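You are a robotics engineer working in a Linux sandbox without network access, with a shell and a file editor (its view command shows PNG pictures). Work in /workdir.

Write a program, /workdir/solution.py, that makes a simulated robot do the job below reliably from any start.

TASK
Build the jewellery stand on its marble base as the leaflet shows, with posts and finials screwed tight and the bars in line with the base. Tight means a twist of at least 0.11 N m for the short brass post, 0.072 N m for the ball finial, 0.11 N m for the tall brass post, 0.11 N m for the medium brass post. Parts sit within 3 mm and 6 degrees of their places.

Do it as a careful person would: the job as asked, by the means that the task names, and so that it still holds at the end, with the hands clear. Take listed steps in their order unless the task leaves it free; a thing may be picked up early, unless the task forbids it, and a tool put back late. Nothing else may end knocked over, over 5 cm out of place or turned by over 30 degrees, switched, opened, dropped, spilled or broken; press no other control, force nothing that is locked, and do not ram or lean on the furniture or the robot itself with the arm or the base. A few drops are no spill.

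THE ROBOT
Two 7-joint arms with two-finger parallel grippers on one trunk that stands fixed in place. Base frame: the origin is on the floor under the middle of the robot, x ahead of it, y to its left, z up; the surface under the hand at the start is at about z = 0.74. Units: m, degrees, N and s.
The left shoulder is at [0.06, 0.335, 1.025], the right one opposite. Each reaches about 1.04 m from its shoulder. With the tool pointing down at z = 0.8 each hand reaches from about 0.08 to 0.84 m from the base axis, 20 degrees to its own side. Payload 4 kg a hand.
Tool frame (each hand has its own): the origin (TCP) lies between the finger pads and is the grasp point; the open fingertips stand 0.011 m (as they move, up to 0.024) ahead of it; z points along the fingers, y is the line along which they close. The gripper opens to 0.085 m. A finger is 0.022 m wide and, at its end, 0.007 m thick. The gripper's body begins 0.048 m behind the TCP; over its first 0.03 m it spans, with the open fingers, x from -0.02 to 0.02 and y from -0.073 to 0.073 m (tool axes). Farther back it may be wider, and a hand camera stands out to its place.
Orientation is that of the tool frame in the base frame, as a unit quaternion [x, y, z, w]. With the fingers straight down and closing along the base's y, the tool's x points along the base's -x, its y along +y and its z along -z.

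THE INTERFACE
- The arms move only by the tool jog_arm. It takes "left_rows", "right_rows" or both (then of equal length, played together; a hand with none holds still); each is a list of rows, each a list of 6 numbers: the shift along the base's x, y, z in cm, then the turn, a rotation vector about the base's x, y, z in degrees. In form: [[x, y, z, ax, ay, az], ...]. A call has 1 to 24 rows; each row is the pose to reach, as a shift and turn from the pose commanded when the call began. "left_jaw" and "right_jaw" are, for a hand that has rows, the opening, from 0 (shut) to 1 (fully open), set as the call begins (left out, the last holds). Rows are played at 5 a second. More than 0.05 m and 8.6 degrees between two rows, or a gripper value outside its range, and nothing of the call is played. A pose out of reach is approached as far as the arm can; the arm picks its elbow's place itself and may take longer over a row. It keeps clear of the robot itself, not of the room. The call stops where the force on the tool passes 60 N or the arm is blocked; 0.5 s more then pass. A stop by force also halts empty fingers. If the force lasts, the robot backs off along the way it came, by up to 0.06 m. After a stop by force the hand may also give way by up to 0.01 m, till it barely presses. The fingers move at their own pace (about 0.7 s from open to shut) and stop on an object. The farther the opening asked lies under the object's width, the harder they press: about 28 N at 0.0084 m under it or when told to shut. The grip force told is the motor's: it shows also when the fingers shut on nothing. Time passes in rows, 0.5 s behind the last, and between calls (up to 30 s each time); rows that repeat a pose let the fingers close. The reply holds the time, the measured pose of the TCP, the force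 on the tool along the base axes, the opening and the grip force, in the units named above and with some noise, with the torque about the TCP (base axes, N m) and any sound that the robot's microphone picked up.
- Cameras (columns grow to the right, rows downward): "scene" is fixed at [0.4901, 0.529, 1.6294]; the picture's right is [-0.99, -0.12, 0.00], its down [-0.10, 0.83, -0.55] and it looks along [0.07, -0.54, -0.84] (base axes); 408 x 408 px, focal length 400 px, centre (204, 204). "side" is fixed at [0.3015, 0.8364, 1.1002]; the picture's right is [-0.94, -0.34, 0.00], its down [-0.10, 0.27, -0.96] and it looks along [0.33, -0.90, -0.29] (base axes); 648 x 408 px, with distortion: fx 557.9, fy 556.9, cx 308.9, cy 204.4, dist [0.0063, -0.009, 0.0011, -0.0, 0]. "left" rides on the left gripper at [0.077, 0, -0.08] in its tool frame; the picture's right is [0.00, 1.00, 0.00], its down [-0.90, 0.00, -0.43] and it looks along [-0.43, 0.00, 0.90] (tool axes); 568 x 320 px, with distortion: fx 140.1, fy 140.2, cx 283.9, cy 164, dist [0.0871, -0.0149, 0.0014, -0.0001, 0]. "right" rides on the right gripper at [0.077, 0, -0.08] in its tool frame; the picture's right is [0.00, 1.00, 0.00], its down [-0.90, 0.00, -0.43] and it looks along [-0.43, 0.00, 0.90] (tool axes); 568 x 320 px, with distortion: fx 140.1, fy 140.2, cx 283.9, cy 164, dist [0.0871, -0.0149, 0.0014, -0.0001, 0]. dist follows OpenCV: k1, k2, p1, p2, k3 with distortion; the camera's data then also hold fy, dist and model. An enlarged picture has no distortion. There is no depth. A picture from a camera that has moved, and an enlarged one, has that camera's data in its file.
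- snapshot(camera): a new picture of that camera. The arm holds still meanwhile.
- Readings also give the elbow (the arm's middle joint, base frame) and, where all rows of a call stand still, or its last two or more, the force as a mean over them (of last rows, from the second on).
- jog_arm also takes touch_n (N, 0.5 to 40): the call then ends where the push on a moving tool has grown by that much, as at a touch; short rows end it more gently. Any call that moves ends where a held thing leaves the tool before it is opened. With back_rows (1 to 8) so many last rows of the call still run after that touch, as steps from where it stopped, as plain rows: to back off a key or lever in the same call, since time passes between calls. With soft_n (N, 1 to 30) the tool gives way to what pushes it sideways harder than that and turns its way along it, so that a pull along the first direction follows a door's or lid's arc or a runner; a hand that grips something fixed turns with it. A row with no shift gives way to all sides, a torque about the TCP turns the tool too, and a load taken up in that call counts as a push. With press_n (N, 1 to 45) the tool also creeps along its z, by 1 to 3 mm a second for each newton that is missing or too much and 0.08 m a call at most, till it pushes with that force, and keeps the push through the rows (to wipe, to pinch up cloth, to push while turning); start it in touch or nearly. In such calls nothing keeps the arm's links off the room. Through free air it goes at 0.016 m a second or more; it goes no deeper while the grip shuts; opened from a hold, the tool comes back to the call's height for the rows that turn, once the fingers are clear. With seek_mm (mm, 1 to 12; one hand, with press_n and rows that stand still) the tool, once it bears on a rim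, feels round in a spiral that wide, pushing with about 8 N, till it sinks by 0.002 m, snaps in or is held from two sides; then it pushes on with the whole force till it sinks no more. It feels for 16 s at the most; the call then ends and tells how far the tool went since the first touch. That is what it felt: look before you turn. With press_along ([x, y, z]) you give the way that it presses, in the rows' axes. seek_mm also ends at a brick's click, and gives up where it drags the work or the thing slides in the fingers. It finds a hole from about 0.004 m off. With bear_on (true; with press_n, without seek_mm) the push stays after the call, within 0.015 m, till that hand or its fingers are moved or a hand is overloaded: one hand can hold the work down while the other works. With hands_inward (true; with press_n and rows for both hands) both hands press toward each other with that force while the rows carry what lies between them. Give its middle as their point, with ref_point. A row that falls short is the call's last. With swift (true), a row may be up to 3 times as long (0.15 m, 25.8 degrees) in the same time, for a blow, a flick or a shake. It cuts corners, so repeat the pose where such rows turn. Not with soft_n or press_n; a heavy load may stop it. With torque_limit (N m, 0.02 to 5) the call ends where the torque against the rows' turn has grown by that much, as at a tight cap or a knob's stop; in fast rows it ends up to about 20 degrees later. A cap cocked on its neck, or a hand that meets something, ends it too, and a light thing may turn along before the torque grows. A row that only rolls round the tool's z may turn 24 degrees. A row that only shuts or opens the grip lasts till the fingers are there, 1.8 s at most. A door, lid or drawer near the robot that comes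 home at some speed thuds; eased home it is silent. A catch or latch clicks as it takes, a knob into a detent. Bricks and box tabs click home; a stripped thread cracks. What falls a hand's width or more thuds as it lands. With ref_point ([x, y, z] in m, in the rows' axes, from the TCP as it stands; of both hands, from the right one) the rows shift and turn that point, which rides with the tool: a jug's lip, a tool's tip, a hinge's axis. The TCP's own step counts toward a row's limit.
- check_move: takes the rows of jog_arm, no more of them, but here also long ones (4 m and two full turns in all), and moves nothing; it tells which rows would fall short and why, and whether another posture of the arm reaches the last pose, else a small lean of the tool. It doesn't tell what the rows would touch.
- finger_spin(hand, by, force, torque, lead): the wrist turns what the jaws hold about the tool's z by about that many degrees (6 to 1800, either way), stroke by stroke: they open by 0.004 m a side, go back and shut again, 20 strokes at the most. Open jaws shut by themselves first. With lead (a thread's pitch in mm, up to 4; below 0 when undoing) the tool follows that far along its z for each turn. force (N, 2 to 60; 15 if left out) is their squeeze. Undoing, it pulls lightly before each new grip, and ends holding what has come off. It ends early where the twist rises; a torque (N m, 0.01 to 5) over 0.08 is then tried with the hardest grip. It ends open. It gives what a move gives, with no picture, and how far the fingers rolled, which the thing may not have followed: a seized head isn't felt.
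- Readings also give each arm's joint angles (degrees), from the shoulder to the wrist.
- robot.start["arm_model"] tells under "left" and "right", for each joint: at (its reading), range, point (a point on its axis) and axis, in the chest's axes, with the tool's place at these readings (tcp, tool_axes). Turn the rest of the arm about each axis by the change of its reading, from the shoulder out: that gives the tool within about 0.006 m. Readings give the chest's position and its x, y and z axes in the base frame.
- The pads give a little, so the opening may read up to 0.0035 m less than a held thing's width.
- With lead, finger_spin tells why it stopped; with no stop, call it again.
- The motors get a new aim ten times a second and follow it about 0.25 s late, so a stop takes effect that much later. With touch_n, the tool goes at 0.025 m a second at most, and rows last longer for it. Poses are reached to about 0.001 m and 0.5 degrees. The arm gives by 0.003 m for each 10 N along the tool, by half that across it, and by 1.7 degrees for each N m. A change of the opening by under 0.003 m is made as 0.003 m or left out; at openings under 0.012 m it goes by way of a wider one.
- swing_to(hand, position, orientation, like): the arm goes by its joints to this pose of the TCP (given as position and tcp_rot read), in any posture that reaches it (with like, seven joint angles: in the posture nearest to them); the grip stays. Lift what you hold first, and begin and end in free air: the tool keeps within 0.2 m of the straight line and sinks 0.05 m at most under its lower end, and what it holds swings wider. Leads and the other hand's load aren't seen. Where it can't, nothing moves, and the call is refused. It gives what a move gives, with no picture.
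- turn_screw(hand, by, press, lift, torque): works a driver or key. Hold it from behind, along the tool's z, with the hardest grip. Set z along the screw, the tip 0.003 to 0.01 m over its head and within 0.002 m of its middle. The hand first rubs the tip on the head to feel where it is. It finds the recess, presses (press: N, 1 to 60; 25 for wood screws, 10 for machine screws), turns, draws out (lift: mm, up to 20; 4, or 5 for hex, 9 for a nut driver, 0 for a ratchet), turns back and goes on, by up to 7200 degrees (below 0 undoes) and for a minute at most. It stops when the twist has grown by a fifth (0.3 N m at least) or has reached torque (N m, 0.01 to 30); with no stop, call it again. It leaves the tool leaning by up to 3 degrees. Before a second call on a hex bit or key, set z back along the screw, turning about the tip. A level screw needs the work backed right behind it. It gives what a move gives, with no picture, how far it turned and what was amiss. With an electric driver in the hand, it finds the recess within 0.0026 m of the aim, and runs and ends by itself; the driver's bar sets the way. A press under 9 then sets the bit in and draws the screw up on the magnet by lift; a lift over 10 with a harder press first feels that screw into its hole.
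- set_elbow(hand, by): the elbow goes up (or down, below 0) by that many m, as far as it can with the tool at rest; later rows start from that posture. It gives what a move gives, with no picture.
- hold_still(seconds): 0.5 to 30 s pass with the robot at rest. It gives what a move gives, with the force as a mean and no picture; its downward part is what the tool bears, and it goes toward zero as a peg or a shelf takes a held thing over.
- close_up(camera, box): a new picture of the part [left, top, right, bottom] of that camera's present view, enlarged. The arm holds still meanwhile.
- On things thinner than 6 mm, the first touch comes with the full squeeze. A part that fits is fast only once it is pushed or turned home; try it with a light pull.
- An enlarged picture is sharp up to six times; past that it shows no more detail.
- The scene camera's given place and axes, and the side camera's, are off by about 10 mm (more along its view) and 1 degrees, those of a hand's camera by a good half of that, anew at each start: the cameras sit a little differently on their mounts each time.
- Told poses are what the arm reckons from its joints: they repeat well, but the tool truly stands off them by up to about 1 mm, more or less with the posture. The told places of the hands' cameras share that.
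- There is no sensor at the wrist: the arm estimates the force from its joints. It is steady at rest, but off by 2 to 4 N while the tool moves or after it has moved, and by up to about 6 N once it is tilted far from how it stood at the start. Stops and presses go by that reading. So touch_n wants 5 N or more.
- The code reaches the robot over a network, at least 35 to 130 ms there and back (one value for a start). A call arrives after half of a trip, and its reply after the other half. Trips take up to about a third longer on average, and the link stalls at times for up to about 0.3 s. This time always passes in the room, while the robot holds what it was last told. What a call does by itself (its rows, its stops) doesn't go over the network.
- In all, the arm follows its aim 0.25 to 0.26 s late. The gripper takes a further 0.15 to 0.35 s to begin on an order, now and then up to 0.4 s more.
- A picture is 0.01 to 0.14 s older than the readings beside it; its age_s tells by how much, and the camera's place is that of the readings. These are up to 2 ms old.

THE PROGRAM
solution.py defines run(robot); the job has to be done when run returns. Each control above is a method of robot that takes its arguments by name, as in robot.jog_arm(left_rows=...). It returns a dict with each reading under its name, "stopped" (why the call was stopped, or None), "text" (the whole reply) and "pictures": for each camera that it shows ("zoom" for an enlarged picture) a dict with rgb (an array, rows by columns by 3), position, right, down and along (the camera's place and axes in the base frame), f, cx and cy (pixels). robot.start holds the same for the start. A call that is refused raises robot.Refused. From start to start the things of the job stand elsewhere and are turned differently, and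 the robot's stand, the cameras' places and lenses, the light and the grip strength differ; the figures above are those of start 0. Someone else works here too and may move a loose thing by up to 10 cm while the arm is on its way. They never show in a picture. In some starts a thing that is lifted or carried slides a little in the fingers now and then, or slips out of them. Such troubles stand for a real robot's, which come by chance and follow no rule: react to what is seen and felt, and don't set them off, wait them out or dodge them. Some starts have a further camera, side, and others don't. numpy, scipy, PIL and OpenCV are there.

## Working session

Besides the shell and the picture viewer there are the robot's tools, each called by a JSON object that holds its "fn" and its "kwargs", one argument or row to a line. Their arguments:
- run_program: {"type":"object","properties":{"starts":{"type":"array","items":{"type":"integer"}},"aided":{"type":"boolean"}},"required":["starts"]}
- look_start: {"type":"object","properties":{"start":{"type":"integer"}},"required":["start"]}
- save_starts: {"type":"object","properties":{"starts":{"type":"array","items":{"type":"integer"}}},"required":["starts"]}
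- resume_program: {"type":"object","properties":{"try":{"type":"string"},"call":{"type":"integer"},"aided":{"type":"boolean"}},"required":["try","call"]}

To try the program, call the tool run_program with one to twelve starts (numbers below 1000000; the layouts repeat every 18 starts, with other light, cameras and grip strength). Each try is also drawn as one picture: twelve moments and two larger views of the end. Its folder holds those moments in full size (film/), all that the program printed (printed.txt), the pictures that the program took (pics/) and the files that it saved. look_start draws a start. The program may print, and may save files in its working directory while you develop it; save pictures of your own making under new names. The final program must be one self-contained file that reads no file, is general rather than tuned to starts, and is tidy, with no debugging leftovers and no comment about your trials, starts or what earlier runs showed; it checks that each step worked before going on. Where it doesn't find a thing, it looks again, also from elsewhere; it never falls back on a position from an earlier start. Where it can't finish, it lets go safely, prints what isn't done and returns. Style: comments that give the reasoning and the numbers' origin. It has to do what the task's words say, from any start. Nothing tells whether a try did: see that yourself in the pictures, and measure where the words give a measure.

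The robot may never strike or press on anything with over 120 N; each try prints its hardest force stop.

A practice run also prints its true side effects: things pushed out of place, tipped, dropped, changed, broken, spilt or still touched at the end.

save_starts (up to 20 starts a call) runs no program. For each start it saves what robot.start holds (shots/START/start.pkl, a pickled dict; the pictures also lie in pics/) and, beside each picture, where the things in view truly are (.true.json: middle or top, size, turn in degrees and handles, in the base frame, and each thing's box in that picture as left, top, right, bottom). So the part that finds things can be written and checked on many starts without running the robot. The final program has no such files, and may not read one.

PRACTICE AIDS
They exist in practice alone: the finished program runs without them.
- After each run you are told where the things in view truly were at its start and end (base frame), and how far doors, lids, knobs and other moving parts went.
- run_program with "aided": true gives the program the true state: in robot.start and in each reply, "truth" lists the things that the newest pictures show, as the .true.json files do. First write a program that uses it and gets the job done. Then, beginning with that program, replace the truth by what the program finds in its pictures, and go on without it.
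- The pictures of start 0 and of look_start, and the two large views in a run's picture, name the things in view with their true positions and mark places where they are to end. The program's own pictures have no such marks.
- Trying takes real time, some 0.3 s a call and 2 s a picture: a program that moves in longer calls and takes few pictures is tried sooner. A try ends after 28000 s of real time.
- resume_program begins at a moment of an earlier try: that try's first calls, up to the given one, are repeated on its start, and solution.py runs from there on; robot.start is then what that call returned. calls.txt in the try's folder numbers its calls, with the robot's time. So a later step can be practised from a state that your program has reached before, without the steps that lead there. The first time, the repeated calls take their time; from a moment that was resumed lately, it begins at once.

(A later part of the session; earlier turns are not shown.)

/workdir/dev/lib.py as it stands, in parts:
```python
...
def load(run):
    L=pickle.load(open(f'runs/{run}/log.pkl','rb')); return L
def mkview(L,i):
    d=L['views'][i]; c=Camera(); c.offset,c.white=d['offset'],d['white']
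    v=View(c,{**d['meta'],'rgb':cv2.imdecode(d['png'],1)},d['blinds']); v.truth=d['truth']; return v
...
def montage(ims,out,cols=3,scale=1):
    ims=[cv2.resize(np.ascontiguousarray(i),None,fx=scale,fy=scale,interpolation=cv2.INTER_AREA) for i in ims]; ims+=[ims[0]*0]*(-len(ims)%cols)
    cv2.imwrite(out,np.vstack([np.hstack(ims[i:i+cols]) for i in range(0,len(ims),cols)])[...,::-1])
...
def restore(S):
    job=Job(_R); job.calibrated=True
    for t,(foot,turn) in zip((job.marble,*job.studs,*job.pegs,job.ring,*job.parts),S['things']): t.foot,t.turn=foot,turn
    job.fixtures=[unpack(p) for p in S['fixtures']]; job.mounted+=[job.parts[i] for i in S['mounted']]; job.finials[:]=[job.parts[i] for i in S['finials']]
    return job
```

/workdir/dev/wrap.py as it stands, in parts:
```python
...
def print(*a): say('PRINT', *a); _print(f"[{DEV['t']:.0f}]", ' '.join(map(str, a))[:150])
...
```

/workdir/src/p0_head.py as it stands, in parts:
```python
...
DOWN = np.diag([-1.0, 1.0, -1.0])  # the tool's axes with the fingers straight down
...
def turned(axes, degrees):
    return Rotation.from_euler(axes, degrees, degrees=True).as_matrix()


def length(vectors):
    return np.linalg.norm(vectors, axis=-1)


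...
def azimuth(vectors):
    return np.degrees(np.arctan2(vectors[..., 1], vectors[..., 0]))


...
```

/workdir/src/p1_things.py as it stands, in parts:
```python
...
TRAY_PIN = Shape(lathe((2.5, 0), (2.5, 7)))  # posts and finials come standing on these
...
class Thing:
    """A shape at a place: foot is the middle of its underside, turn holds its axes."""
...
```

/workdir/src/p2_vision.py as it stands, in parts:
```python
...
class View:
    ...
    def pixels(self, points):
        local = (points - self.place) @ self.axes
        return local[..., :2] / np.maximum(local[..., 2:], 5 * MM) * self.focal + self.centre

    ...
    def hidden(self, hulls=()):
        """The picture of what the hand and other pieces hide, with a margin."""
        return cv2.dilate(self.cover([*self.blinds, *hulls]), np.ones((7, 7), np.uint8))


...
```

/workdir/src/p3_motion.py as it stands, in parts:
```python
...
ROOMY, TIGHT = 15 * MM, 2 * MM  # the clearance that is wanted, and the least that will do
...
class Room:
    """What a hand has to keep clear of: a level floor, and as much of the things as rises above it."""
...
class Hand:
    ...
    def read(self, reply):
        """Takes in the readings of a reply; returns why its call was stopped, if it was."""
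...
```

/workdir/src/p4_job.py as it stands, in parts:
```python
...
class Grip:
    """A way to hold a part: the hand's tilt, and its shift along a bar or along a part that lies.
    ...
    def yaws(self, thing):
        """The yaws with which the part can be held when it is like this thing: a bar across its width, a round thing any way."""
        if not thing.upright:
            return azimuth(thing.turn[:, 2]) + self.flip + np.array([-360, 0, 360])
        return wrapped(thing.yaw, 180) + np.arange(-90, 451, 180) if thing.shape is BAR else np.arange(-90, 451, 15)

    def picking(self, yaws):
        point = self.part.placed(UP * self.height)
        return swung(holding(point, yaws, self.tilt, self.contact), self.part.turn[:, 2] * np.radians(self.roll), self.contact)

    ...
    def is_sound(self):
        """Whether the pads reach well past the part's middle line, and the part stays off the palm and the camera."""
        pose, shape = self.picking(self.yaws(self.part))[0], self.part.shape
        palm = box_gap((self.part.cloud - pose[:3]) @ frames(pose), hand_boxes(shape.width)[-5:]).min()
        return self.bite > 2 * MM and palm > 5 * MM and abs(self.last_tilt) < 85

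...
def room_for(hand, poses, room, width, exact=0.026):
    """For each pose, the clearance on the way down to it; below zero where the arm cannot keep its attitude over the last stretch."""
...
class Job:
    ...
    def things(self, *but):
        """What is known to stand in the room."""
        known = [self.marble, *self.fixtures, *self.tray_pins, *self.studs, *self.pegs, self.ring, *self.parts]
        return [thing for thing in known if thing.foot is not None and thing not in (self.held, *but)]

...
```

```bash
cd /workdir && cat > tmp/f7.py <<'E'
exec(open('dev/lib.py').read())
import re
for run in sorted(glob.glob('runs/025*')):
    lines=[l for l in open(run+'/log.txt') if 'fell short' in l]
    if not lines: continue
    C=load(run[5:])['calls']; last=None
    for l in lines:
        n=int(re.match(r'\[\s*(\d+)',l)[1]); c=C[n-1]; side='left' if 'left_rows' in c[1] else 'right'; r=c[2]
        e=Rotation.from_matrix(Rotation.from_quat(r[side+'_tcp_rot']).as_matrix()@DOWN).as_euler('ZYX',degrees=True)
        key=np.round(r[side+'_position'],2).tolist()
        if key!=last: print(run[14:],n,side,np.array(r[side+'_position']),e.round(1),'row',np.round(c[1][side+'_rows'][-1],1),'j',np.round(r[side+'_joint angles']).astype(int))
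        last=key
E
python tmp/f7.py
```

```text
10 405 left [0.602 0.025 0.921] [154.5  12.   -0.1] row [ -0.1 -15.7   0.1  -0.3  -0.2 -19.6] j [175 -68  91  75  77  87 -46]
10 622 left [0.688 0.088 1.04 ] [-139.1    0.7   13.5] row [ 2.7 -3.5  0.  -0.8 -0.6  3.4] j [176 -61  92  44  68  96 -84]
10 656 left [0.715 0.133 0.816] [68.6  6.1 -0.4] row [ 0.3 -1.8 -0.7  0.  -0.   8. ] j [175 -82  91  41  79  93  74]
10 688 left [0.764 0.086 0.813] [73.2 17.3 -9.2] row [ 0.5 -0.4 -0.1 -0.2  0.  -1. ] j [175 -83  94  37  68  80  75]
10 831 left [0.637 0.046 0.969] [173.6  18.   -0.2] row [ -2.  -15.4   0.   -0.2   0.1 -23.6] j [176 -62  92  72  79  88 -62]
10 835 left [0.631 0.043 0.971] [175.3  18.2   0.3] row [-17.6 -13.6 -17.3   0.3   0.2  20.3] j [176 -62  92  73  80  88 -64]
10 843 left [0.619 0.04  0.983] [178.9  18.8   1.6] row [-16.4 -13.2 -18.5   1.5   1.   17. ] j [176 -61  90  75  79  89 -70]
10 867 left [0.442 0.074 0.864] [125.1  -8.6   0.1] row [  2.2 -14.6  -6.5   3.    1.3 -20. ] j [175 -69  92  92  65  94 -31]
10 871 left [0.444 0.072 0.887] [125.6  -8.2  -0.1] row [  2.  -14.4  -8.9   3.    1.3 -20. ] j [175 -65  94  90  61  94 -30]
10 875 left [0.446 0.071 0.911] [125.6  -8.1  -0.1] row [  1.8 -14.4 -11.3   3.5   1.8 -20.6] j [176 -63  93  88  59  95 -28]
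10 901 left [0.441 0.081 0.866] [-114.8    9.    -0.2] row [  2.2 -15.3  -6.8   2.9  -0.9  24.8] j [ 176  -67   92  100   70   93 -159]
10 905 left [0.444 0.077 0.889] [-113.3    8.4    0.2] row [  2.  -14.9  -9.1   3.   -0.5  23.8] j [ 175  -64   91   97   68   94 -158]
10 909 left [0.446 0.074 0.911] [-112.2    8.5    0.6] row [  1.8 -14.7 -11.3   3.7  -0.1  22.8] j [ 175  -60   93   95   64   92 -156]
10 998 left [0.44  0.031 0.879] [-116.8   -0.7    0.1] row [  2.4 -20.1  -7.4   0.6  -0.1  27.3] j [ 175  -67   91   95   66   86 -153]
10 1002 left [0.44  0.029 0.903] [-116.4   -0.8    0.7] row [  2.3 -19.9  -9.6   1.    0.5  26.2] j [ 175  -63   92   94   63   86 -152]
10 1006 left [0.443 0.026 0.927] [-115.4   -1.3    0.8] row [  2.1 -19.7 -12.    1.4   0.4  25.8] j [ 175  -58   94   91   58   84 -149]
16 146 left [0.641 0.086 0.818] [180.    0.1   0. ] row [ 2.  -6.  -0.   0.   0.2 -0. ] j [175 -80  92  62  81  93 -58]
16 190 left [0.599 0.065 0.842] [-153.4    0.3    0.4] row [  8.   -6.1   2.7   0.2  -0.1 -11.6] j [175 -75  95  70  74  90 -91]
16 236 left [0.58  0.057 0.818] [139.    0.3   0. ] row [ 4.  -3.8  0.   0.2  0.2 -4.1] j [175 -77  94  74  77  89 -28]
16 256 left [0.626 0.051 0.819] [160.7   6.1   0. ] row [  0.5 -15.   -0.1   0.1  -0.1 -10.7] j [175 -80  91  71  84  88 -47]
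16 381 left [0.471 0.034 0.804] [-107.2   -0.6    0.3] row [-0.7 -3.1  0.   0.6  0.2 18.1] j [ 175  -78   91   94   78   88 -162]
16 436 left [0.466 0.035 0.877] [167.    0.2   0.3] row [ -0.2  -3.5  -1.5  -0.3  -0.1 -17.5] j [175 -68  91  91  68  88 -73]
16 470 left [0.466 0.032 0.877] [163.9   0.5   0.7] row [ -0.3  -3.1   1.    0.4   0.1 -14.9] j [175 -67  92  92  67  86 -70]
16 528 left [0.6   0.072 0.886] [-155.     6.2    0.2] row [-0.  -6.6  0.   0.1  0.2  5. ] j [175 -71  93  73  77  93 -93]
16 573 left [0.535 0.038 0.874] [-177.3    6.1    0.3] row [ 6.7 -6.   1.1  0.3  0.3 43. ] j [176 -70  91  85  76  90 -83]
16 675 left [0.646 0.119 0.935] [-139.3   12.2    0.1] row [ -0.4 -20.7   0.    0.1   0.  -25.7] j [175 -66  95  64  78  98 -99]
16 679 left [0.516 0.089 0.829] [-122.9   11.8    0.1] row [-3.8 -1.2 -3.2  0.2 -0.   3.5] j [ 175  -74   93   92   81   96 -143]
16 683 left [0.5   0.087 0.829] [-120.9   11.5    0.6] row [-2.5 -1.2 -3.8  0.7  0.1  1.5] j [ 175  -74   93   94   80   95 -148]
16 687 left [0.494 0.087 0.835] [-120.4   11.4    0.6] row [-1.4 -1.  -3.8  0.7  0.1  0.5] j [ 176  -76   89   95   82  100 -150]
16 710 left [0.443 0.069 1.046] [-123.7    8.4    0.8] row [  2.  -15.1  -0.1   3.5  -0.8  19.4] j [ 176  -44   94   82   51   98 -132]
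16 714 left [0.448 0.067 1.056] [-122.6    7.8    1.5] row [  1.7 -14.9 -26.    4.1  -0.5  18.2] j [ 176  -44   94   80   50   98 -132]
16 775 left [0.448 0.039 1.046] [121.    0.7   0.1] row [  1.6 -11.9  -0.    0.1   0.2 -16. ] j [175 -47  94  77  47  95 -14]
16 783 left [0.456 0.032 1.052] [121.    2.4  -0. ] row [  0.8 -11.3 -25.9   2.2   0.9 -16. ] j [176 -48  91  76  49  96 -15]
2 348 right [0.396 0.162 0.816] [155.8  67.7   0.1] row [-0.1 -0.1 -0.  -2.  -3.9 -5.8] j [  91   72   17   66   49   77 -133]
2 474 right [ 0.567 -0.137  0.859] [-115.7  -14.4   -0.2] row [ 1.9  8.9 -3.9 -9.3  2.6 17.9] j [175 -74  95  68  74 106   1]
2 506 right [ 0.544 -0.141  0.84 ] [-81.7 -18.5   0.2] row [ 0.5  4.3 -2.1 -5.3 -1.2 13.3] j [175 -77  92  83  83 107  21]
2 538 right [ 0.56  -0.112  0.89 ] [130.7   5.6   8.4] row [  2.1  13.8  -4.4   2.8   6.1 -19.3] j [ 176  -70   95   72   70  102 -116]
2 585 right [ 0.519 -0.006  0.896] [-111.9    6.8    0.6] row [ 0.2 10.6 -0.  -0.2  0.2 -8.1] j [176 -68  90  84  70  86 -12]
2 589 right [0.5   0.001 0.899] [-108.3    7.8    0.3] row [-10.    5.4 -11.7  -1.1   0.5  21.2] j [175 -67  90  87  69  84 -11]
2 593 right [0.496 0.003 0.917] [-107.8    7.8    0.3] row [ -8.5   4.8 -12.2  -1.7   0.5  17.9] j [176 -64  91  86  66  84  -9]
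2 597 right [0.49  0.005 0.927] [-106.2    8.3    0. ] row [ -7.8   4.5 -13.3  -2.3   0.5  16.8] j [175 -60  94  86  61  80  -6]
2 620 right [ 0.619 -0.086  0.92 ] [-112.2    0.8    0.1] row [ 2.5  7.9  4.6 -0.6  0.4 -8.2] j [175 -70  90  61  72  98  10]
2 624 right [ 0.549 -0.045  0.884] [-105.1    1.1    0. ] row [-14.7  10.1  -9.4  -0.9   0.1  16.4] j [175 -70  93  77  70  91   3]
2 628 right [ 0.534 -0.038  0.897] [-103.8    1.9    0.5] row [-12.7   9.2 -10.5  -1.5   0.2  14.3] j [175 -70  89  79  71  93   1]
2 632 right [ 0.528 -0.034  0.914] [-103.3    2.3    0.2] row [-11.7   8.7 -11.9  -2.3   0.5  13.4] j [175 -67  90  79  68  92   2]
2 693 right [ 0.511 -0.006  0.837] [-94.6   6.2  -0. ] row [-3.6 12.1 -0.  -0.2  0.2  4.6] j [175 -73  94  87  72  81   5]
2 697 right [ 0.511 -0.005  0.863] [-95.5   6.3   0.1] row [ -9.8  17.5  -6.5  -0.2   0.2 -10. ] j [176 -72  90  85  72  85   4]
2 701 right [ 0.509 -0.004  0.886] [-95.9   6.8   0.3] row [-9.7 17.4 -8.8 -1.   0.6 -9.5] j [175 -69  91  84  69  84   4]
2 724 right [ 0.509 -0.039  0.836] [-85.4   0.3  -0.1] row [-0.9  8.3 -0.  -0.4 -0.2 -4.6] j [175 -75  91  86  75  90  13]
2 728 right [ 0.509 -0.038  0.861] [-85.9   0.4   0.4] row [-9.6 20.9 -6.5 -0.5  0.3 10.9] j [175 -72  91  85  72  90  13]
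2 732 right [ 0.509 -0.036  0.885] [-85.9   0.6   0.4] row [-9.5 20.8 -8.9 -0.6  0.3 10.9] j [176 -70  90  84  70  91  15]
2 736 right [ 0.509 -0.037  0.91 ] [-86.3   0.8   0.3] row [ -9.6  20.7 -11.3  -0.8   0.2  11.3] j [176 -64  94  82  64  89  17]
2 816 right [ 0.632 -0.075  1.   ] [179.1  12.1  -0.6] row [-0.1  3.5 -0.1 -0.5  0.1  0.2] j [175 -61  90  64  74  96 -61]
2 948 right [ 0.533 -0.041  0.839] [179.8  -0.   -0.3] row [ 0.3  0.7 -0.  -0.3  0.   0.2] j [176 -75  91  82  75  91 -78]
2 952 right [ 0.532 -0.04   0.863] [179.2   0.3  -0.9] row [-11.9  21.2   0.   -0.9   0.3   0.8] j [175 -72  92  81  72  90 -77]
2 956 right [ 0.533 -0.04   0.888] [178.7   0.4  -1. ] row [-11.9  21.1  -8.6  -1.    0.5   1.3] j [175 -68  94  80  68  89 -76]
2 960 right [ 0.531 -0.039  0.911] [178.2   0.7  -1.6] row [-11.8  20.9 -10.9  -1.6   0.7   1.8] j [175 -67  92  78  67  91 -76]
4 924 right [ 0.522 -0.073  0.837] [-97.3  -5.7   0.2] row [-0.2  6.7 -0.  -0.4  0.1 53. ] j [175 -73  94  84  74  93   5]
4 968 right [ 0.52  -0.065  0.809] [-57.9  -5.6   0.2] row [ 4.1  5.9  0.8  0.1  0.1 12.9] j [175 -78  91  89  82  93  38]
4 1014 right [ 0.486 -0.068  0.867] [-101.1   -5.6    0.3] row [ 3.4 10.3  0.1 -0.2  0.1 26.9] j [175 -70  92  88  70  94  -4]
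4 1058 right [ 0.518 -0.069  0.809] [-97.1  -5.    0.2] row [ 4.3  6.5  0.9 -0.3 -0.3 55.7] j [175 -77  93  86  77  93   3]
4 1123 right [ 0.575 -0.06   0.82 ] [-18.5 -12.1  -0. ] row [  0.7   3.1   2.3   0.    0.1 -27.1] j [175 -76  94  86  88  89  80]
4 1127 right [ 0.566 -0.061  0.841] [-21.8 -11.9   0.3] row [-10.9   2.2  -4.4  -0.3   0.1 -24.3] j [175 -75  91  87  87  93  76]
4 1131 right [ 0.557 -0.062  0.86 ] [-24.6 -12.1   0.6] row [-10.    2.3  -6.5  -0.5   0.4 -21.5] j [175 -73  91  88  84  93  73]
```

```bash
cd /workdir && cat > tmp/f8.py <<'E'
exec(open('dev/lib.py').read())
def show(run,side,a,b):
    C=load(run)['calls']
    for i in range(a,b):
        c=C[i]
        if side+'_rows' in c[1]:
            r=c[2]; e=Rotation.from_matrix(Rotation.from_quat(r[side+'_tcp_rot']).as_matrix()@DOWN).as_euler('ZYX',degrees=True)
            print(i+1,np.array(r[side+'_position']),e.round().astype(int),np.round(r[side+'_joint angles']).astype(int),np.array(r[side+'_elbow']).round(2))
show('025_start16','left',60,145)
S=pickle.load(open('shots/0/start.pkl','rb'))
for side in ('left','right'):
    m=S['arm_model'][side]; print(side,[(j['range'],j['point'],j['axis'],j['at']) for j in m['joints']] if 'joints' in m else m)
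for run in sorted(glob.glob('runs/02[345]*/log.pkl')):
    C=load(run.split('/')[1])['calls']; out=[]
    for side in ('left','right'):
        J=np.array([c[2][side+'_joint angles'] for c in C if side+'_joint angles' in c[2]])
        out.append(f"j1 {J[:,0].min():.0f}..{J[:,0].max():.0f} j2 {J[:,1].min():.0f}..{J[:,1].max():.0f} j3 {J[:,2].min():.0f}..{J[:,2].max():.0f}")
    print(run[5:17],*out,sep=' | ')
E
python tmp/f8.py
```

```text
62 [0.574 0.067 0.9  ] [-72   0   0] [ 175  -63  104   72   60   86 -170] [0.43 0.35 1.22]
63 [0.587 0.361 0.794] [-120    0    0] [ 139  -74  100   90   74   81 -106] [0.37 0.58 1.15]
65 [0.569 0.401 0.794] [-90   0   0] [ 133  -72  102   93   72   78 -133] [0.34 0.61 1.16]
67 [0.57  0.401 0.775] [-90   0   0] [ 134  -73  103   93   74   76 -133] [0.35 0.61 1.15]
68 [0.57  0.401 0.771] [-90   0   0] [ 133  -74  103   94   74   76 -133] [0.35 0.61 1.15]
69 [0.57  0.401 0.771] [-90   0   0] [ 134  -74  103   93   74   76 -133] [0.35 0.61 1.15]
71 [0.57  0.401 0.801] [-90   0   0] [ 133  -71  102   92   71   78 -132] [0.34 0.61 1.17]
72 [0.627 0.143 0.818] [-90   0   0] [ 168  -72  105   72   68   82 -145] [0.45 0.4  1.16]
74 [0.697 0.169 0.818] [-90   0   0] [ 171  -75  106   52   68   87 -131] [0.46 0.38 1.14]
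76 [0.662 0.168 0.818] [-90   0   0] [ 167  -74  104   64   69   85 -138] [0.46 0.4  1.15]
78 [0.662 0.168 0.808] [-90   0   0] [ 167  -74  105   64   69   84 -138] [0.46 0.41 1.14]
79 [0.662 0.168 0.786] [-90   0   0] [ 167  -76  106   65   70   82 -139] [0.46 0.41 1.13]
80 [0.662 0.168 0.786] [-90   0   0] [ 167  -76  106   65   70   82 -139] [0.46 0.41 1.13]
81 [0.662 0.168 0.81 ] [-90   0   0] [ 167  -74  105   64   69   84 -138] [0.46 0.4  1.15]
82 [0.662 0.167 0.83 ] [-90   0   0] [ 168  -72  104   64   68   85 -138] [0.45 0.4  1.16]
83 [0.68  0.129 0.829] [-120    0    0] [ 174  -75  102   54   70   89 -106] [0.46 0.36 1.14]
84 [0.68  0.129 0.81 ] [-120    0    0] [ 174  -77  103   55   71   87 -107] [0.47 0.36 1.13]
86 [0.68  0.129 0.83 ] [-120    0    0] [ 174  -75  102   54   70   89 -106] [0.46 0.36 1.14]
87 [0.662 0.168 0.83 ] [-90   0   0] [ 168  -72  105   63   67   85 -137] [0.45 0.4  1.16]
88 [0.661 0.167 0.809] [-90   0   0] [ 167  -74  105   64   69   84 -138] [0.46 0.41 1.14]
91 [0.662 0.167 0.81 ] [-90   0   0] [ 167  -74  105   64   69   84 -138] [0.46 0.4  1.15]
92 [0.662 0.168 0.83 ] [-90   0   0] [ 168  -73  104   63   68   86 -137] [0.45 0.4  1.16]
93 [0.555 0.3   0.83 ] [-165    0    0] [142 -73  92  96  73  86 -72] [0.38 0.57 1.15]
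94 [0.554 0.3   0.794] [-165    0    0] [142 -76  94  97  77  84 -74] [0.39 0.57 1.13]
96 [0.57  0.34  0.795] [-135    0    0] [139 -75  97  94  76  82 -96] [0.37 0.58 1.14]
98 [0.57  0.341 0.774] [-135    0    0] [139 -77  98  95  77  81 -97] [0.38 0.59 1.13]
99 [0.571 0.341 0.771] [-135    0    0] [140 -77  99  94  77  81 -96] [0.38 0.58 1.13]
100 [0.571 0.341 0.771] [-135    0    0] [140 -77  99  94  77  81 -96] [0.38 0.58 1.13]
102 [0.57  0.341 0.801] [-135    0    0] [139 -74  97  93  74  82 -96] [0.37 0.58 1.14]
103 [0.57  0.341 0.801] [-135    0    0] [139 -74  97  93  74  83 -96] [0.37 0.58 1.14]
104 [0.57  0.341 0.801] [-135    0    0] [139 -74  97  93  74  83 -96] [0.37 0.58 1.14]
105 [0.571 0.341 0.841] [-135    0    0] [139 -71  94  91  71  86 -94] [0.37 0.58 1.17]
106 [0.629 0.45  1.   ] [180  12   0] [130 -64  80  76  73  95 -31] [0.31 0.61 1.21]
108 [0.629 0.27  1.   ] [180  12   0] [148 -61  83  79  72  94 -50] [0.38 0.51 1.23]
110 [0.63 0.09 1.  ] [180  12   0] [173 -61  90  66  74  96 -60] [0.42 0.36 1.24]
112 [0.5  0.09 1.  ] [-180   21    0] [165 -52  83 100  72  88 -87] [0.38 0.41 1.29]
114 [0.5  0.27 1.  ] [-180   20    0] [134 -57  69 112  71  89 -73] [0.31 0.57 1.26]
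116 [0.5  0.45 1.  ] [180  20   0] [112 -67  62 109  73  94 -48] [0.21 0.68 1.19]
118 [0.38 0.48 1.02] [180   0   0] [101 -55  66 104  50 100 -36] [0.13 0.67 1.27]
131 [0.38 0.48 1.02] [180   0   0] [101 -55  67 104  50 100 -36] [0.13 0.67 1.27]
133 [0.531 0.322 0.795] [150   0   0] [138 -76  94 102  77  84 -29] [0.37 0.59 1.13]
135 [0.57  0.339 0.794] [-180    0    0] [139 -75  97  93  75  82 -51] [0.38 0.58 1.14]
137 [0.57  0.339 0.774] [-180    0    0] [140 -77  98  94  77  81 -52] [0.38 0.59 1.13]
138 [0.57  0.339 0.77 ] [-180    0    0] [140 -77  99  94  77  81 -52] [0.38 0.59 1.12]
139 [0.57  0.339 0.771] [-180    0    0] [140 -77  99  94  77  81 -52] [0.38 0.59 1.12]
141 [0.57  0.34  0.801] [-180    0    0] [140 -75  96  93  75  84 -51] [0.38 0.58 1.14]
142 [0.637 0.097 0.818] [180   0   0] [174 -76 100  64  73  88 -57] [0.47 0.36 1.13]
144 [0.641 0.086 0.818] [180   0   0] [175 -80  92  62  81  93 -58] [0.47 0.35 1.1 ]
145 [0.641 0.086 0.818] [180   0   0] [175 -80  92  62  81  93 -58] [0.47 0.35 1.1 ]
left {'at': [3.58, 10.33, -20.28, 87.96, 3.62, 82.26, 155.79], 'range': [[-175.0, 175.0], [-126.0, 126.0], [-175.0, 175.0], [2.0, 145.0], [-175.0, 175.0], [-117.0, 117.0], [-175.0, 175.0]], 'point': [[0.06, 0.33, -0.1284], [0.0603, 0.3354, 0.0], [0.0984, 0.3394, 0.207], [0.1335, 0.3312, 0.4143], [0.3196, 0.2412, 0.387], [0.4155, 0.1983, 0.3729], [0.4156, 0.1981, 0.2054]], 'axis': [[0.0, 0.0, -1.0], [0.0624, 0.9981, 0.0], [0.179, -0.0112, 0.9838], [0.3988, 0.9149, -0.0622], [0.9052, -0.4036, -0.1332], [0.4073, 0.9133, 0.0004], [0.0015, -0.0003, -1.0]], 'slides': [False, False, False, False, False, False, False], 'tcp': [0.4159, 0.1981, 0.0634], 'tool_axes': [[-1.0, -0.0031, -0.0015], [-0.0031, 1.0, -0.0003], [0.0015, -0.0003, -1.0]]}
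right {'at': [-17.17, 31.31, -55.37, 80.61, 25.64, 81.23, 141.96], 'range': [[-175.0, 175.0], [-126.0, 126.0], [-175.0, 175.0], [2.0, 145.0], [-175.0, 175.0], [-117.0, 117.0], [-175.0, 175.0]], 'point': [[0.06, -0.33, -0.1284], [0.0584, -0.3351, 0.0], [0.161, -0.3735, 0.1797], [0.2622, -0.401, 0.3622], [0.4212, -0.2692, 0.3333], [0.5036, -0.2045, 0.3172], [0.5035, -0.2044, 0.1497]], 'axis': [[0.0, 0.0, 1.0], [0.2952, 0.9554, 0.0], [-0.4965, 0.1534, -0.8544], [-0.504, 0.7505, 0.4276], [-0.7783, -0.6092, 0.1519], [-0.6164, 0.7874, -0.0002], [-0.0005, -0.0002, 1.0]], 'slides': [False, False, False, False, False, False, False], 'tcp': [0.5036, -0.2044, 0.0077], 'tool_axes': [[-1.0, -0.0002, -0.0005], [-0.0002, 1.0, 0.0002], [0.0005, 0.0002, -1.0]]}
023_start20/ | j1 -43..94 j2 8..82 j3 -73..63 | j1 -50..56 j2 8..70 j3 -62..68
023_start22/ | j1 -5..70 j2 8..72 j3 -56..63 | j1 -58..49 j2 8..76 j3 -64..61
023_start31/ | j1 -24..54 j2 8..71 j3 -68..63 | j1 -47..41 j2 8..75 j3 -61..62
023_start36/ | j1 -13..62 j2 8..71 j3 -66..66 | j1 -58..64 j2 7..71 j3 -64..68
024_start57/ | j1 -17..82 j2 8..72 j3 -63..70 | j1 -53..55 j2 6..67 j3 -59..62
024_start59/ | j1 -17..60 j2 8..72 j3 -77..66 | j1 -54..49 j2 7..71 j3 -62..61
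024_start60/ | j1 -8..84 j2 8..70 j3 -62..76 | j1 -82..39 j2 11..68 j3 -87..-6
024_start61/ | j1 -19..83 j2 8..72 j3 -69..66 | j1 -56..63 j2 8..84 j3 -69..68
024_start62/ | j1 -19..74 j2 8..73 j3 -70..64 | j1 -53..61 j2 8..71 j3 -65..71
024_start63/ | j1 -31..66 j2 8..74 j3 -61..65 | j1 -56..47 j2 8..72 j3 -63..60
024_start64/ | j1 -14..62 j2 8..71 j3 -56..57 | j1 -62..44 j2 9..75 j3 -86..64
024_start65/ | j1 -42..78 j2 8..73 j3 -68..70 | j1 -3..74 j2 5..69 j3 -9..65
024_start66/ | j1 -41..82 j2 8..72 j3 -70..72 | j1 -61..44 j2 8..68 j3 -55..55
024_start68/ | j1 -18..76 j2 8..72 j3 -68..64 | j1 -49..59 j2 8..70 j3 -62..68
025_start1/l | j1 -7..95 j2 8..89 j3 -26..80 | j1 -27..83 j2 8..74 j3 -43..76
025_start10/ | j1 -18..176 j2 -83..87 j3 -42..122 | j1 -66..82 j2 8..75 j3 -67..81
025_start11/ | j1 -20..87 j2 8..76 j3 -31..78 | j1 -24..72 j2 2..73 j3 -39..59
025_start12/ | j1 -28..85 j2 8..70 j3 -58..79 | j1 -34..87 j2 8..78 j3 -50..93
025_start15/ | j1 -8..93 j2 8..78 j3 -28..80 | j1 -57..87 j2 8..74 j3 -78..91
025_start16/ | j1 94..176 j2 -89..-31 j3 53..136 | j1 -24..80 j2 3..77 j3 -38..65
025_start17/ | j1 -16..91 j2 8..79 j3 -39..83 | j1 -19..83 j2 8..72 j3 -33..79
025_start2/l | j1 -43..93 j2 7..83 j3 -48..78 | j1 -73..176 j2 -89..85 j3 -60..114
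025_start3/l | j1 -29..85 j2 8..69 j3 -58..80 | j1 -35..86 j2 8..77 j3 -52..79
025_start4/l | j1 -10..84 j2 8..75 j3 -36..77 | j1 -37..176 j2 -84..83 j3 -55..130
025_start6/l | j1 -3..85 j2 9..71 j3 -24..77 | j1 -79..78 j2 8..78 j3 -83..68
025_start9/l | j1 -35..95 j2 8..79 j3 -73..76 | j1 -34..87 j2 8..91 j3 -50..86
```

```bash
cd /workdir && cat > tmp/f9.py <<'E'
exec(open('dev/lib.py').read())
for d in sorted(glob.glob('shots/*'),key=lambda s:int(s[6:])):
    S=pickle.load(open(d+'/start.pkl','rb')); print(d[6:],*[(np.round(S[s+'_joint angles']).astype(int).tolist()) for s in ('left','right')])
for run,side in (('025_start10','left'),('025_start2','right'),('025_start4','right')):
    C=load(run)['calls']; idx=[i for i,c in enumerate(C) if side+'_rows' in c[1]]
    k=next(n for n,i in enumerate(idx) if C[i][2][side+'_joint angles'][1]<0); print(run)
    for i in idx[k-2:k+2]:
        r=C[i][2]; e=Rotation.from_matrix(Rotation.from_quat(r[side+'_tcp_rot']).as_matrix()@DOWN).as_euler('ZYX',degrees=True)
        print(i+1,np.array(r[side+'_position']),e.round().astype(int),np.round(r[side+'_joint angles']).astype(int),np.array(r[side+'_elbow']).round(2))
E
python tmp/f9.py
```

```text
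0 [4, 10, -20, 88, 4, 82, 156] [-17, 31, -55, 81, 26, 81, 142]
1 [4, 14, -26, 86, 6, 82, 150] [-5, 34, -43, 81, 23, 75, 141]
2 [-6, 12, -33, 90, 7, 80, 152] [-20, 33, -57, 86, 28, 77, 141]
3 [-29, 25, -58, 84, 21, 83, 150] [-16, 29, -52, 80, 23, 82, 145]
4 [4, 21, -36, 80, 12, 82, 140] [-18, 30, -55, 82, 25, 81, 143]
5 [-7, 29, -42, 77, 20, 81, 145] [-16, 29, -52, 80, 23, 82, 144]
6 [15, 22, -24, 79, 9, 81, 141] [-46, 31, -83, 85, 31, 91, 145]
7 [3, 15, -27, 86, 7, 81, 149] [-15, 31, -55, 76, 25, 85, 142]
8 [-22, 38, -69, 82, 35, 83, 134] [-6, 32, -46, 76, 23, 81, 141]
9 [-35, 38, -73, 82, 36, 87, 143] [-13, 30, -50, 79, 23, 82, 143]
10 [-2, 20, -42, 82, 13, 83, 141] [-55, 24, -7, 82, 3, 74, -132]
11 [-20, 13, -31, 85, 7, 84, 169] [1, 33, -39, 71, 20, 82, 142]
12 [-28, 25, -58, 82, 21, 85, 151] [-13, 30, -50, 77, 22, 84, 144]
13 [-9, 20, -30, 81, 10, 81, 159] [-30, 22, -72, 88, 21, 85, 138]
14 [-35, 41, -77, 84, 39, 86, 139] [-13, 29, -49, 77, 21, 84, 146]
15 [4, 30, -28, 78, 14, 76, 148] [-35, 36, -78, 87, 36, 85, 136]
16 [132, -44, 78, 89, 44, 99, 130] [1, 20, -38, 81, 12, 83, 141]
17 [-16, 22, -39, 86, 14, 77, 155] [7, 35, -33, 72, 19, 79, 141]
025_start10
313 [ 0.445 -0.201  0.797] [-150   64    0] [  93   87   56   42    4   79 -106] [ 0.05 -0.09  1.04]
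314 [ 0.445 -0.2    0.891] [-150   64    0] [  94   78   58   44    7   82 -100] [ 0.04 -0.08  1.1 ]
316 [0.38  0.481 1.02 ] [180   0   0] [ 91 -24  96 104  25  74  -2] [0.08 0.5  1.41]
344 [0.38 0.48 1.02] [180   0   0] [ 91 -24  96 104  25  74  -2] [0.08 0.5  1.41]
025_start2
396 [0.399 0.124 0.779] [135  68   0] [  89   85   34   44   22   92 -125] [0.08 0.09 1.06]
397 [0.399 0.125 0.857] [135  68   0] [  90   77   35   48   24   94 -121] [0.07 0.08 1.12]
399 [ 0.38  -0.479  1.019] [-180    0   -1] [ 92 -35  85 104  35  81 -14] [ 0.08 -0.57  1.37]
459 [ 0.63  -0.449  1.   ] [-180   12    0] [131 -48 107  76  49  76 -20] [ 0.27 -0.55  1.31]
025_start4
874 [ 0.456 -0.008  0.767] [120  54   0] [  90   83   64   71  -17   73 -104] [0.07 0.09 1.07]
875 [ 0.455 -0.008  0.836] [120  53   0] [  91   76   67   72  -14   76 -101] [0.06 0.08 1.12]
877 [ 0.381 -0.479  1.021] [-180    0    0] [ 92 -24  96 104  25  75  -2] [ 0.08 -0.5   1.41]
907 [ 0.38  -0.481  1.021] [-180    0    0] [ 91 -24  96 104  25  75  -2] [ 0.08 -0.5   1.41]
```

```bash
cd /workdir && cat > dev/fail.py <<'E'
# fail.py RUN:regex ... : overview crop of the due part at the survey before the n-th matching trouble
exec(open('dev/lib.py').read())
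import re
ims=[]
for a in sys.argv[1:]:
    run,pat,*k=a.split(':'); lines=open(f'runs/{run}/log.txt').read().split('\n'); L=load(run)
    i=[i for i,l in enumerate(lines) if 'PRINT' in l and re.search(pat,l)][int(k[0]) if k else 0]
    s=max(j for j in range(i) if 'SURVEY' in lines[j]); n=int(re.match(r'\[\s*(\d+)',lines[s])[1]); z=sum(c[0]=='close_up' for c in L['calls'][:n])
    print(a,lines[s+1][13:260]); word=pat.split()[-1]
    m=re.search(word+r'(?: LYING)? \[([^\]]*)\]',lines[s+1]); p=np.array(m[1].split(),float)
    V=[mkview(L,j) for j in range(z-11,z+1)]; V=[v for v in V if (np.abs(v.pixels(p)-[284,160])<[240,130]).all() and not v.hidden()[tuple(v.pixels(p)[::-1].astype(int))]]
    V.sort(key=lambda v:length((v.place-p)[:2]))
    for v in V[:2]:
        c=v.pixels(p); ims.append(cv2.resize(cv2.getRectSubPix(v.rgb,(140,140),tuple(map(float,c))),None,fx=2,fy=2,interpolation=cv2.INTER_CUBIC))
    ims+=[ims[0]*0]*(len(ims)%2)
montage(ims,'tmp/a.png',4)
E
python dev/fail.py "025_start1:take the short post" "025_start12:take the short post" "025_start6:take the bar" "025_start17:take the bar" "025_start15:meet the bar" "025_start3:the collar:1" "025_start4:the collar:1" "025_start12:take the pink cone"
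```

```text
025_start1:take the short post     short post LYING [0.733 0.243 0.754] err [-15.5 -14.7   2.2] tilt 101; finial [0.596 0.218 0.757] err [ -3.7 -60.1  -0. ]
025_start12:take the short post     short post LYING [0.777 0.326 0.76 ] err [-17.3   5.5   3.8] tilt 110; finial [0.661 0.276 0.757] err [  1.9 -60.5  -0. ]
025_start6:take the bar     bar [ 0.639 -0.092  0.77 ] err [-0.   0.3  0. ] yaw -89.0; finial [0.603 0.118 0.757] err [  1.5 -61.1  -0. ]
025_start17:take the bar     bar [ 0.552 -0.113  0.75 ] err [-0.1 -1.2  0. ] yaw 178.0; finial [0.611 0.279 0.757] err [  1.8 -59.8  -0. ]
025_start15:meet the bar     bar [ 0.605 -0.111  0.77 ] err [-2.9 -1.5 -2. ] tilt 101 yaw -81.0; finial [0.669 0.126 0.757] err [  1.1 -59.7  -0. ]
025_start3:the collar:1     collar [0.662 0.169 0.765] err [-12.7  11.5  -8. ] tilt 38; finial [0.654 0.27  0.757] err [ -2.1 -59.   -0. ]
025_start4:the collar:1     collar [0.662 0.067 0.765] err [ -5.3  10.4 -10. ] tilt 47; finial [0.649 0.179 0.757] err [ -1.2 -60.7  -0. ]
025_start12:take the pink cone     short post LYING [0.777 0.326 0.76 ] err [-17.    5.5   4.3] tilt 109; pink cone LYING [0.865 0.046 0.767] err [160.7 206.1  -5.9]
```

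View /workdir/tmp/a.png

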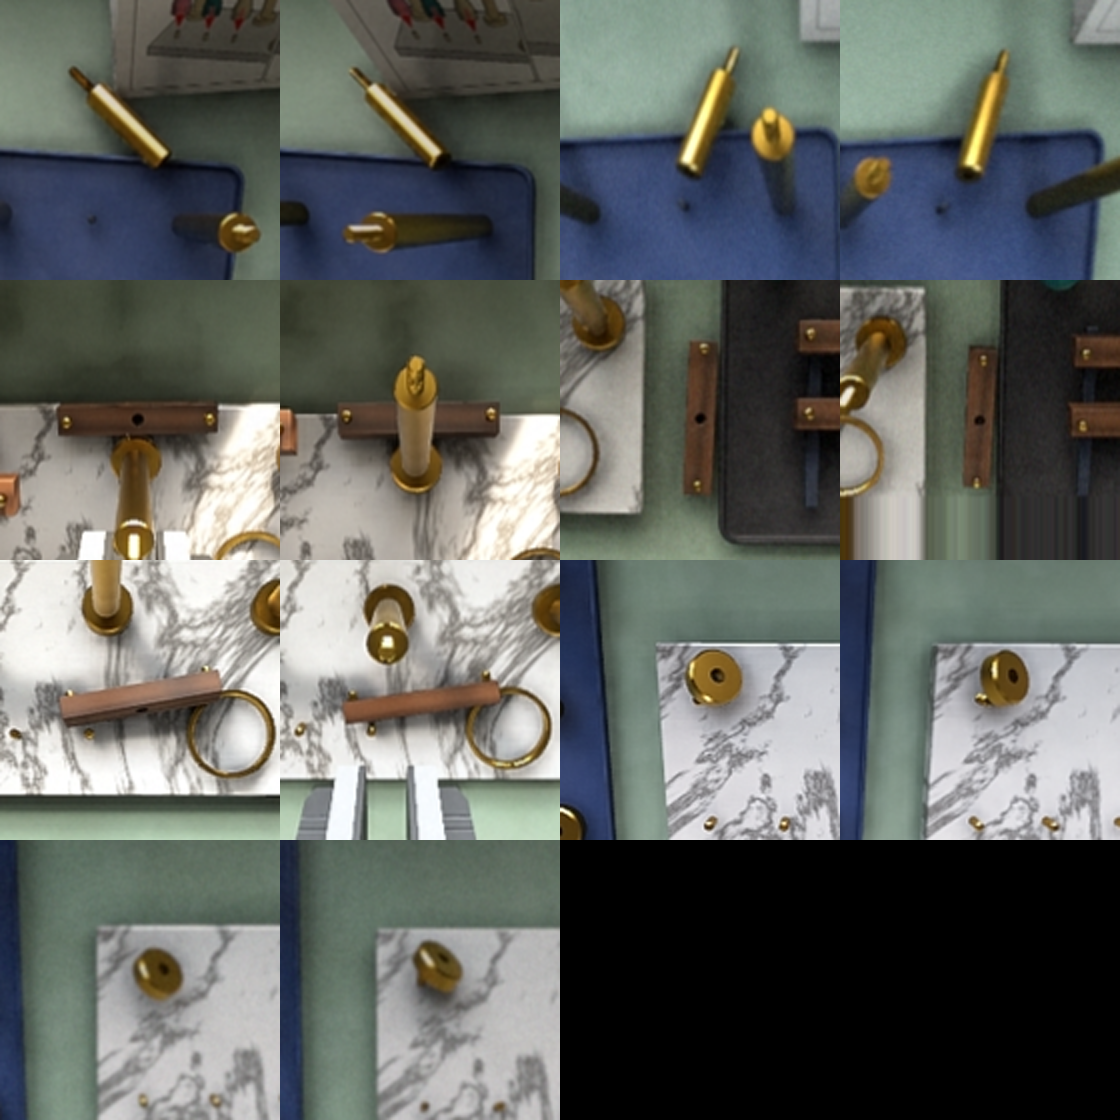

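```bash
cd /workdir && cat > dev/story.py <<'E'
import sys,re
for run in sys.argv[1:]:
    out=[]; cur=None
    for l in open(run+'/log.txt'):
        l=l[14:].strip()
        if l.startswith('STEP'): cur=None
        if l.startswith('DROP'):
            m=re.match(r'DROP (.*) from \[(.*)\]',l); p=[float(x) for x in m[2].split()]; cur=[f"{m[1]}@{p[2]:.2f}:"]; out.append(cur); cur.append(''); cur.pop()
        elif cur is not None:
            if l.startswith('FETCHED'): m=re.search(r'tilt (\S+) > (\S+)',l); cur.append('F'+(f'({m[1]}>{m[2]})' if m[1]!=m[2] else ''))
            elif l.startswith('SET DOWN'): cur.append('up' if 'upright' in l else 'lay')
            elif l.startswith('INSERTED'): cur.append('IN' if 'True' in l else 'no')
            elif l.startswith('PRINT'):
                t=next((v for k,v in (('slipped','slip'),('fell short','SHORT'),('no hand','NOHAND'),('not where','WHERE'),('not meet','MEET'),('FAILED','FAILED'),('clear way','WAY'),('not sit','SIT'),('come to stand','LOOP'),('built','')) if k in l),l[6:50])
                if len(cur)>1 or t!='slip': cur.append(t)
            elif l.startswith('at ') and 'LYING' in l and '~' not in cur: cur.append('~')
    print(run[9:],' | '.join(' '.join(c[:14]) for c in out))
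E
python dev/story.py runs/025*; grep -n -A14 "DROP cream" runs/025_start15/log.txt | cut -c1-170 | tail -14; grep -A12 "DROP medium" runs/025_start4/log.txt | cut -c1-170
```

```text
start1 short post@0.78: NOHAND NOHAND NOHAND FAILED | medium post@0.77: IN | tall post@0.74: F IN | bar@0.94: F IN | pink cone@0.78: F IN | cream cone@0.79: ~ F lay F(-42>53) up F IN | pot@0.83: F IN
start10 short post@0.79: F IN | medium post@0.81: ~ F lay F(-26>64) up F IN | tall post@0.78: F SHORT up F IN | finial@0.87: SHORT SHORT SHORT FAILED | finial@0.91: ~ NOHAND NOHAND NOHAND FAILED | pink cone@0.78: SHORT SHORT SHORT FAILED | teal cone@0.86: SHORT SHORT SHORT FAILED | lid@0.87: SHORT SHORT SHORT FAILED
start11 collar@0.74: F IN | short post@0.74: F IN | medium post@0.84: F IN | tall post@0.77: IN | finial@0.74: F IN | finial@0.94: ~ F lay F(-10>58) up F IN | pink cone@0.79: F IN | teal cone@0.74: F IN
start12 short post@0.78: NOHAND NOHAND NOHAND FAILED | medium post@0.78: F IN | tall post@0.74: F IN | finial@0.84: F IN | finial@0.81: ~ F lay F(30>-40) up F IN | pink cone@0.79: NOHAND ~ F(42>-41) up F IN | teal cone@0.78: F IN | pot@0.80: F IN
start15 short post@0.75: F IN | medium post@0.84: F IN | tall post@0.79: ~ F lay F(30>-60) up F IN | bar@0.94: MEET MEET MEET FAILED | finial@0.84: MEET ~ F(26>-42) up F IN | pink cone@0.78: F IN | cream cone@0.79: F up F up F up F up F up F up F | pot@0.74: F IN
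start16 collar@0.74: F SHORT up F SHORT up F SHORT FAILED up | short post@0.81: ~ F SHORT lay F(-34>56) up SHORT SHORT FAILED | medium post@0.74: F SHORT up F SHORT up F IN | pink cone@0.77: SHORT SHORT SHORT FAILED | cream cone@0.86: SHORT SHORT SHORT FAILED
start17 collar@0.78: F IN | short post@0.81: F IN | medium post@0.74: F IN | tall post@0.79: F IN | bar@0.87: NOHAND NOHAND NOHAND FAILED | finial@0.74: F IN | teal cone@0.85: | cream cone@0.78: F IN
start2 collar@0.74: F IN | short post@0.79: ~ F lay F(-18>72) SHORT lay F(-22>68) up F IN | medium post@0.79: SHORT SHORT SHORT FAILED | pink cone@0.78: F SHORT SHORT SHORT FAILED | cream cone@0.77: up SHORT ~ F(54>-41) up F IN
start3 collar@0.79: WHERE WHERE WHERE FAILED | medium post@0.79: F IN | tall post@0.78: F IN | bar@0.95: F IN | finial@0.95: F WAY up ~ WHERE F IN | teal cone@0.86: ~ F(-42>53) up F IN | cream cone@0.78: F IN
start4 collar@0.79: WHERE WHERE SIT FAILED | medium post@0.79: ~ F lay WHERE F(-38>52) up F IN | tall post@0.79: ~ F lay F(30>-60) up F IN | bar@0.93: F IN | finial@0.90: ~ F(26>-42) up slip F IN | finial@0.94: F IN | pink cone@0.79: ~ F(-42>53) up F IN | cream cone@0.74: F SHORT SHORT SHORT FAILED
start6 short post@0.74: F IN | medium post@0.81: F IN | tall post@0.77: F IN | bar@0.94: NOHAND NOHAND NOHAND FAILED | finial@0.89: IN | teal cone@0.83: F IN | cream cone@0.81: F IN | lid@0.85: F IN
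start9 short post@0.79: F IN | medium post@0.78: F IN | tall post@0.79: F slip F IN | bar@0.90: F IN | finial@0.78: F IN | finial@0.90: ~ F(-22>46) up F IN | pink cone@0.74: F IN | cream cone@0.79: ~ F(-30>65) up F IN | lid@0.82: F IN
212-[ 909 1348.5] PRINT Trouble: the cream cone slipped out of the fingers.
213-[ 937 1380.2]   e_marble brass z297 [0.   0.8  0.77 0.85 0.89 0.   0.81 0.76 0.71 0.78 0.8  0.88] [  0  59 267 341  71   0 129 259 228 381 376 152] moved [-0.6  0.3  
214-[ 937 1380.2] SURVEY [ 0.6227 -0.0897] -0.0 [('tray', [0.668, 0.186], 1), ('tray', [0.67, -0.372], 1), ('leaflet', [0.822, -0.044], 3)]
215-[ 937 1380.2]    bar [ 0.606 -0.111  0.77 ] err [-4.7 -1.   1. ] tilt 90 yaw -78.0; cream cone [ 0.462 -0.189  0.768] err [ 0.5 -0.2  0. ]
216-[ 942 1403.0]   at cream cone z299 [0.55 0.98] [200 200] moved [-0.1 -0.3 -0.5] err [ 0.4 -0.5 -0.5]
217-[ 946 1408.9]   at_load cream cone z300 [0.94] [126] moved [-1.  -0.2 -1.3] err [-1.5 -0.2 -1.3]
218-[ 947 1410.0] FETCHED cream cone right tilt 0 > 0 shift 0 roll 0 bite 14.0 yaw 180 w 0.0258
219-[ 948 1412.3]     stopped in row 1 (right hand): TOUCH ([0.4625, -0.1893, 0.7672], [0.8, 0.8, 1.6])
220-[ 950 1414.8] SET DOWN cream cone [ 0.463 -0.19   0.74 ] upright
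221-[ 955 1420.5]   at cream cone z302 [0.57 0.98] [200 200] moved [ 0.1  0.2 -0.5] err [-0.3 -0.5 -0.5]
222-[ 959 1426.4]   at_load cream cone z303 [0.96] [127] moved [-1.2  0.1 -1.2] err [-1.5  0.  -1.2]
223-[ 960 1428.3] FETCHED cream cone right tilt 0 > 0 shift 0 roll 0 bite 14.0 yaw 180 w 0.0258
224-[ 961 1430.5]     stopped in row 1 (right hand): TOUCH ([0.463, -0.1905, 0.7672], [-1.5, 1.6, 1.9])
225-[ 963 1433.8] SET DOWN cream cone [ 0.463 -0.19   0.74 ] upright
[ 250  395.4] DROP medium post from [ 0.603 -0.179  0.793] rows 1
[ 252  399.3] PRINT Trouble: the medium post slipped out of the fingers.
[ 279  428.4]   e_marble brass z103 [0.67 0.83 0.85 0.87 0.91 0.   0.85 0.8  0.83 0.89 0.78 0.89] [  3 109 160 166 105   0  95 179 160 167 185  84] moved [-0.5  0.3  0. ]
[ 279  428.4] SURVEY [ 0.6226 -0.04  ] -0.0 [('tray', [0.65, 0.24], 0), ('tray', [0.67, -0.32], -1), ('leaflet', [0.803, 0.011], 1)]
[ 279  428.4]    collar [0.666 0.06  0.765] err [ -1.1   3.1 -10. ] tilt 47; medium post LYING [ 0.577 -0.246  0.753] err [-1.6 -2.6 -5. ] tilt 95; finial [0.649 0.179 0.
[ 286  459.6]   at medium post LYING -97 pitch -4.5 z105 [1.   0.96] [216 220] moved [1.1 2.4 4.2] err [-0.5 -0.2 -0.8] tilt 95
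[ 292  466.9]   at medium post LYING -97 pitch -4.5 z107 [0.85 0.98] [224 221] moved [ 0.1 -0.2  0.8] err [-0.4 -0.4 -1.3] tilt 95
[ 296  471.5]   at_load medium post z108 [0.98] [127] moved [ 0.2 -0.1  0.8] err [-1.  -0.6 -1.4] tilt 95
[ 297  472.9] FETCHED medium post right tilt 0 > 0 shift 14 roll 0 bite 6.5 yaw 263 w 0.0156
[ 302  482.4]     stopped in row 1 (right hand): TOUCH ([0.4619, -0.0862, 0.766], [-0.4, -0.1, -1.8])
[ 303  483.5]     stopped in row 1 (right hand): TOUCH ([0.4619, -0.0863, 0.7651], [-1.2, 1.7, -2.6])
[ 305  485.7] SET DOWN medium post [ 0.463 -0.148  0.748] lying
[ 311  497.7]   at medium post LYING 86 pitch 0.0 z110 [0.16 0.12] [252 243] moved [ 0.1  1.8 -0.5] err [-17.3 -92.7  -0.5] tilt 90
```

```bash
cd /workdir && cat > tmp/f10.py <<'E'
exec(open('dev/lib.py').read())
for run,c,hd,pitch in (('025_start1',[.748,.258,.752],43,11),('025_start12',[.794,.321,.756],-17,20)):
    L=load(run); job=restore(L['states'][6]); p=job.posts[0]; print(run,'believed',azimuth(p.turn[:,2]).round(),np.degrees(np.arcsin(p.turn[2,2])).round(),job.fixtures[-1].foot,[q.foot for q in job.posts[1:]])
    job.tray_pins=[Thing('pin',TRAY_PIN,'dark',q.foot) for q in restore(L['states'][2]).posts]
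    p.turn=turned('ZY',[hd,90+pitch]); p.foot=np.array(c)-p.turn@p.shape.middle
    for name in ('all','no posts'):
        if name=='no posts':
            for q in job.posts[1:]: q.foot=None
        room=Room(job.things(p),p.bottom); out=[]
        for tilt,shift,flip,roll in product(range(-48,49,12),(-.018,-.009,0,.009,.018),(0,180),range(-24,25,6)):
            g=Grip(p,tilt,shift,flip,roll,stand=False)
            for h in job.hands[:1]:
                r=room_for(h,g.picking(g.yaws(p)),room,.026).max()
                if r>TIGHT: out.append((round(r*1000,1),tilt,shift,flip,roll,round(g.bite*1000,1),g.is_sound()))
        print(name,len(out),sorted(out,key=lambda o:(-o[-1],-o[0]))[:8])
E
python tmp/f10.py
```

```text
025_start1 believed -135.0 11.0 [0.773 0.049 0.74 ] [array([0.681, 0.213, 0.745]), array([0.689, 0.332, 0.745])]
all 0 []Traceback (most recent call last):
  File "/workdir/tmp/f10.py", line 15, in <module>
    print(name,len(out),sorted(out,key=lambda o:(-o[-1],-o[0]))[:8])
                        ~~~~~~^^^^^^^^^^^^^^^^^^^^^^^^^^^^^^^^^
  File "/workdir/tmp/f10.py", line 15, in <lambda>
    print(name,len(out),sorted(out,key=lambda o:(-o[-1],-o[0]))[:8])
                                                 ^^^^^^
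TypeError: The numpy boolean negative, the `-` operator, is not supported, use the `~` operator or the logical_not function instead.
```

```bash
cd /workdir && sed -i 's/-o\[-1\],/-int(o[-1]),/; s/out.append((round(r\*1000,1),tilt,shift,flip,roll,round(g.bite\*1000,1),g.is_sound()))/out.append((float(round(r*1000,1)),tilt,shift,flip,roll,float(round(g.bite*1000,1)),bool(g.is_sound())))/' tmp/f10.py && python tmp/f10.py
```

```text
025_start1 believed -135.0 11.0 [0.773 0.049 0.74 ] [array([0.681, 0.213, 0.745]), array([0.689, 0.332, 0.745])]
all 0 []
no posts 106 [(7.0, -24, -0.018, 0, 6, 2.4, True), (7.0, 24, -0.018, 180, 6, 2.4, True), (6.6, 48, -0.018, 180, 0, 3.6, True), (6.3, -12, -0.018, 0, 6, 3.3, True), (6.3, 12, -0.018, 180, 6, 3.3, True), (5.9, -36, -0.018, 0, 0, 4.0, True), (5.9, 36, -0.018, 180, 0, 4.0, True), (5.6, -24, -0.018, 0, -6, 2.4, True)]
025_start12 believed 160.0 21.0 [0.833 0.059 0.74 ] [array([0.747, 0.28 , 0.745]), array([0.742, 0.4  , 0.745])]
all 0 []
no posts 99 [(15.0, 12, -0.018, 180, 6, 3.3, True), (14.8, -24, -0.018, 0, -6, 2.4, True), (14.8, 24, -0.018, 180, -6, 2.4, True), (12.3, 0, -0.018, 180, 12, 2.3, True), (12.1, 12, -0.018, 180, -6, 3.3, True), (11.8, 12, -0.018, 180, 0, 5.5, True), (11.4, 0, -0.018, 180, 6, 4.4, True), (10.2, 12, -0.009, 180, 6, 3.3, True)]
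```

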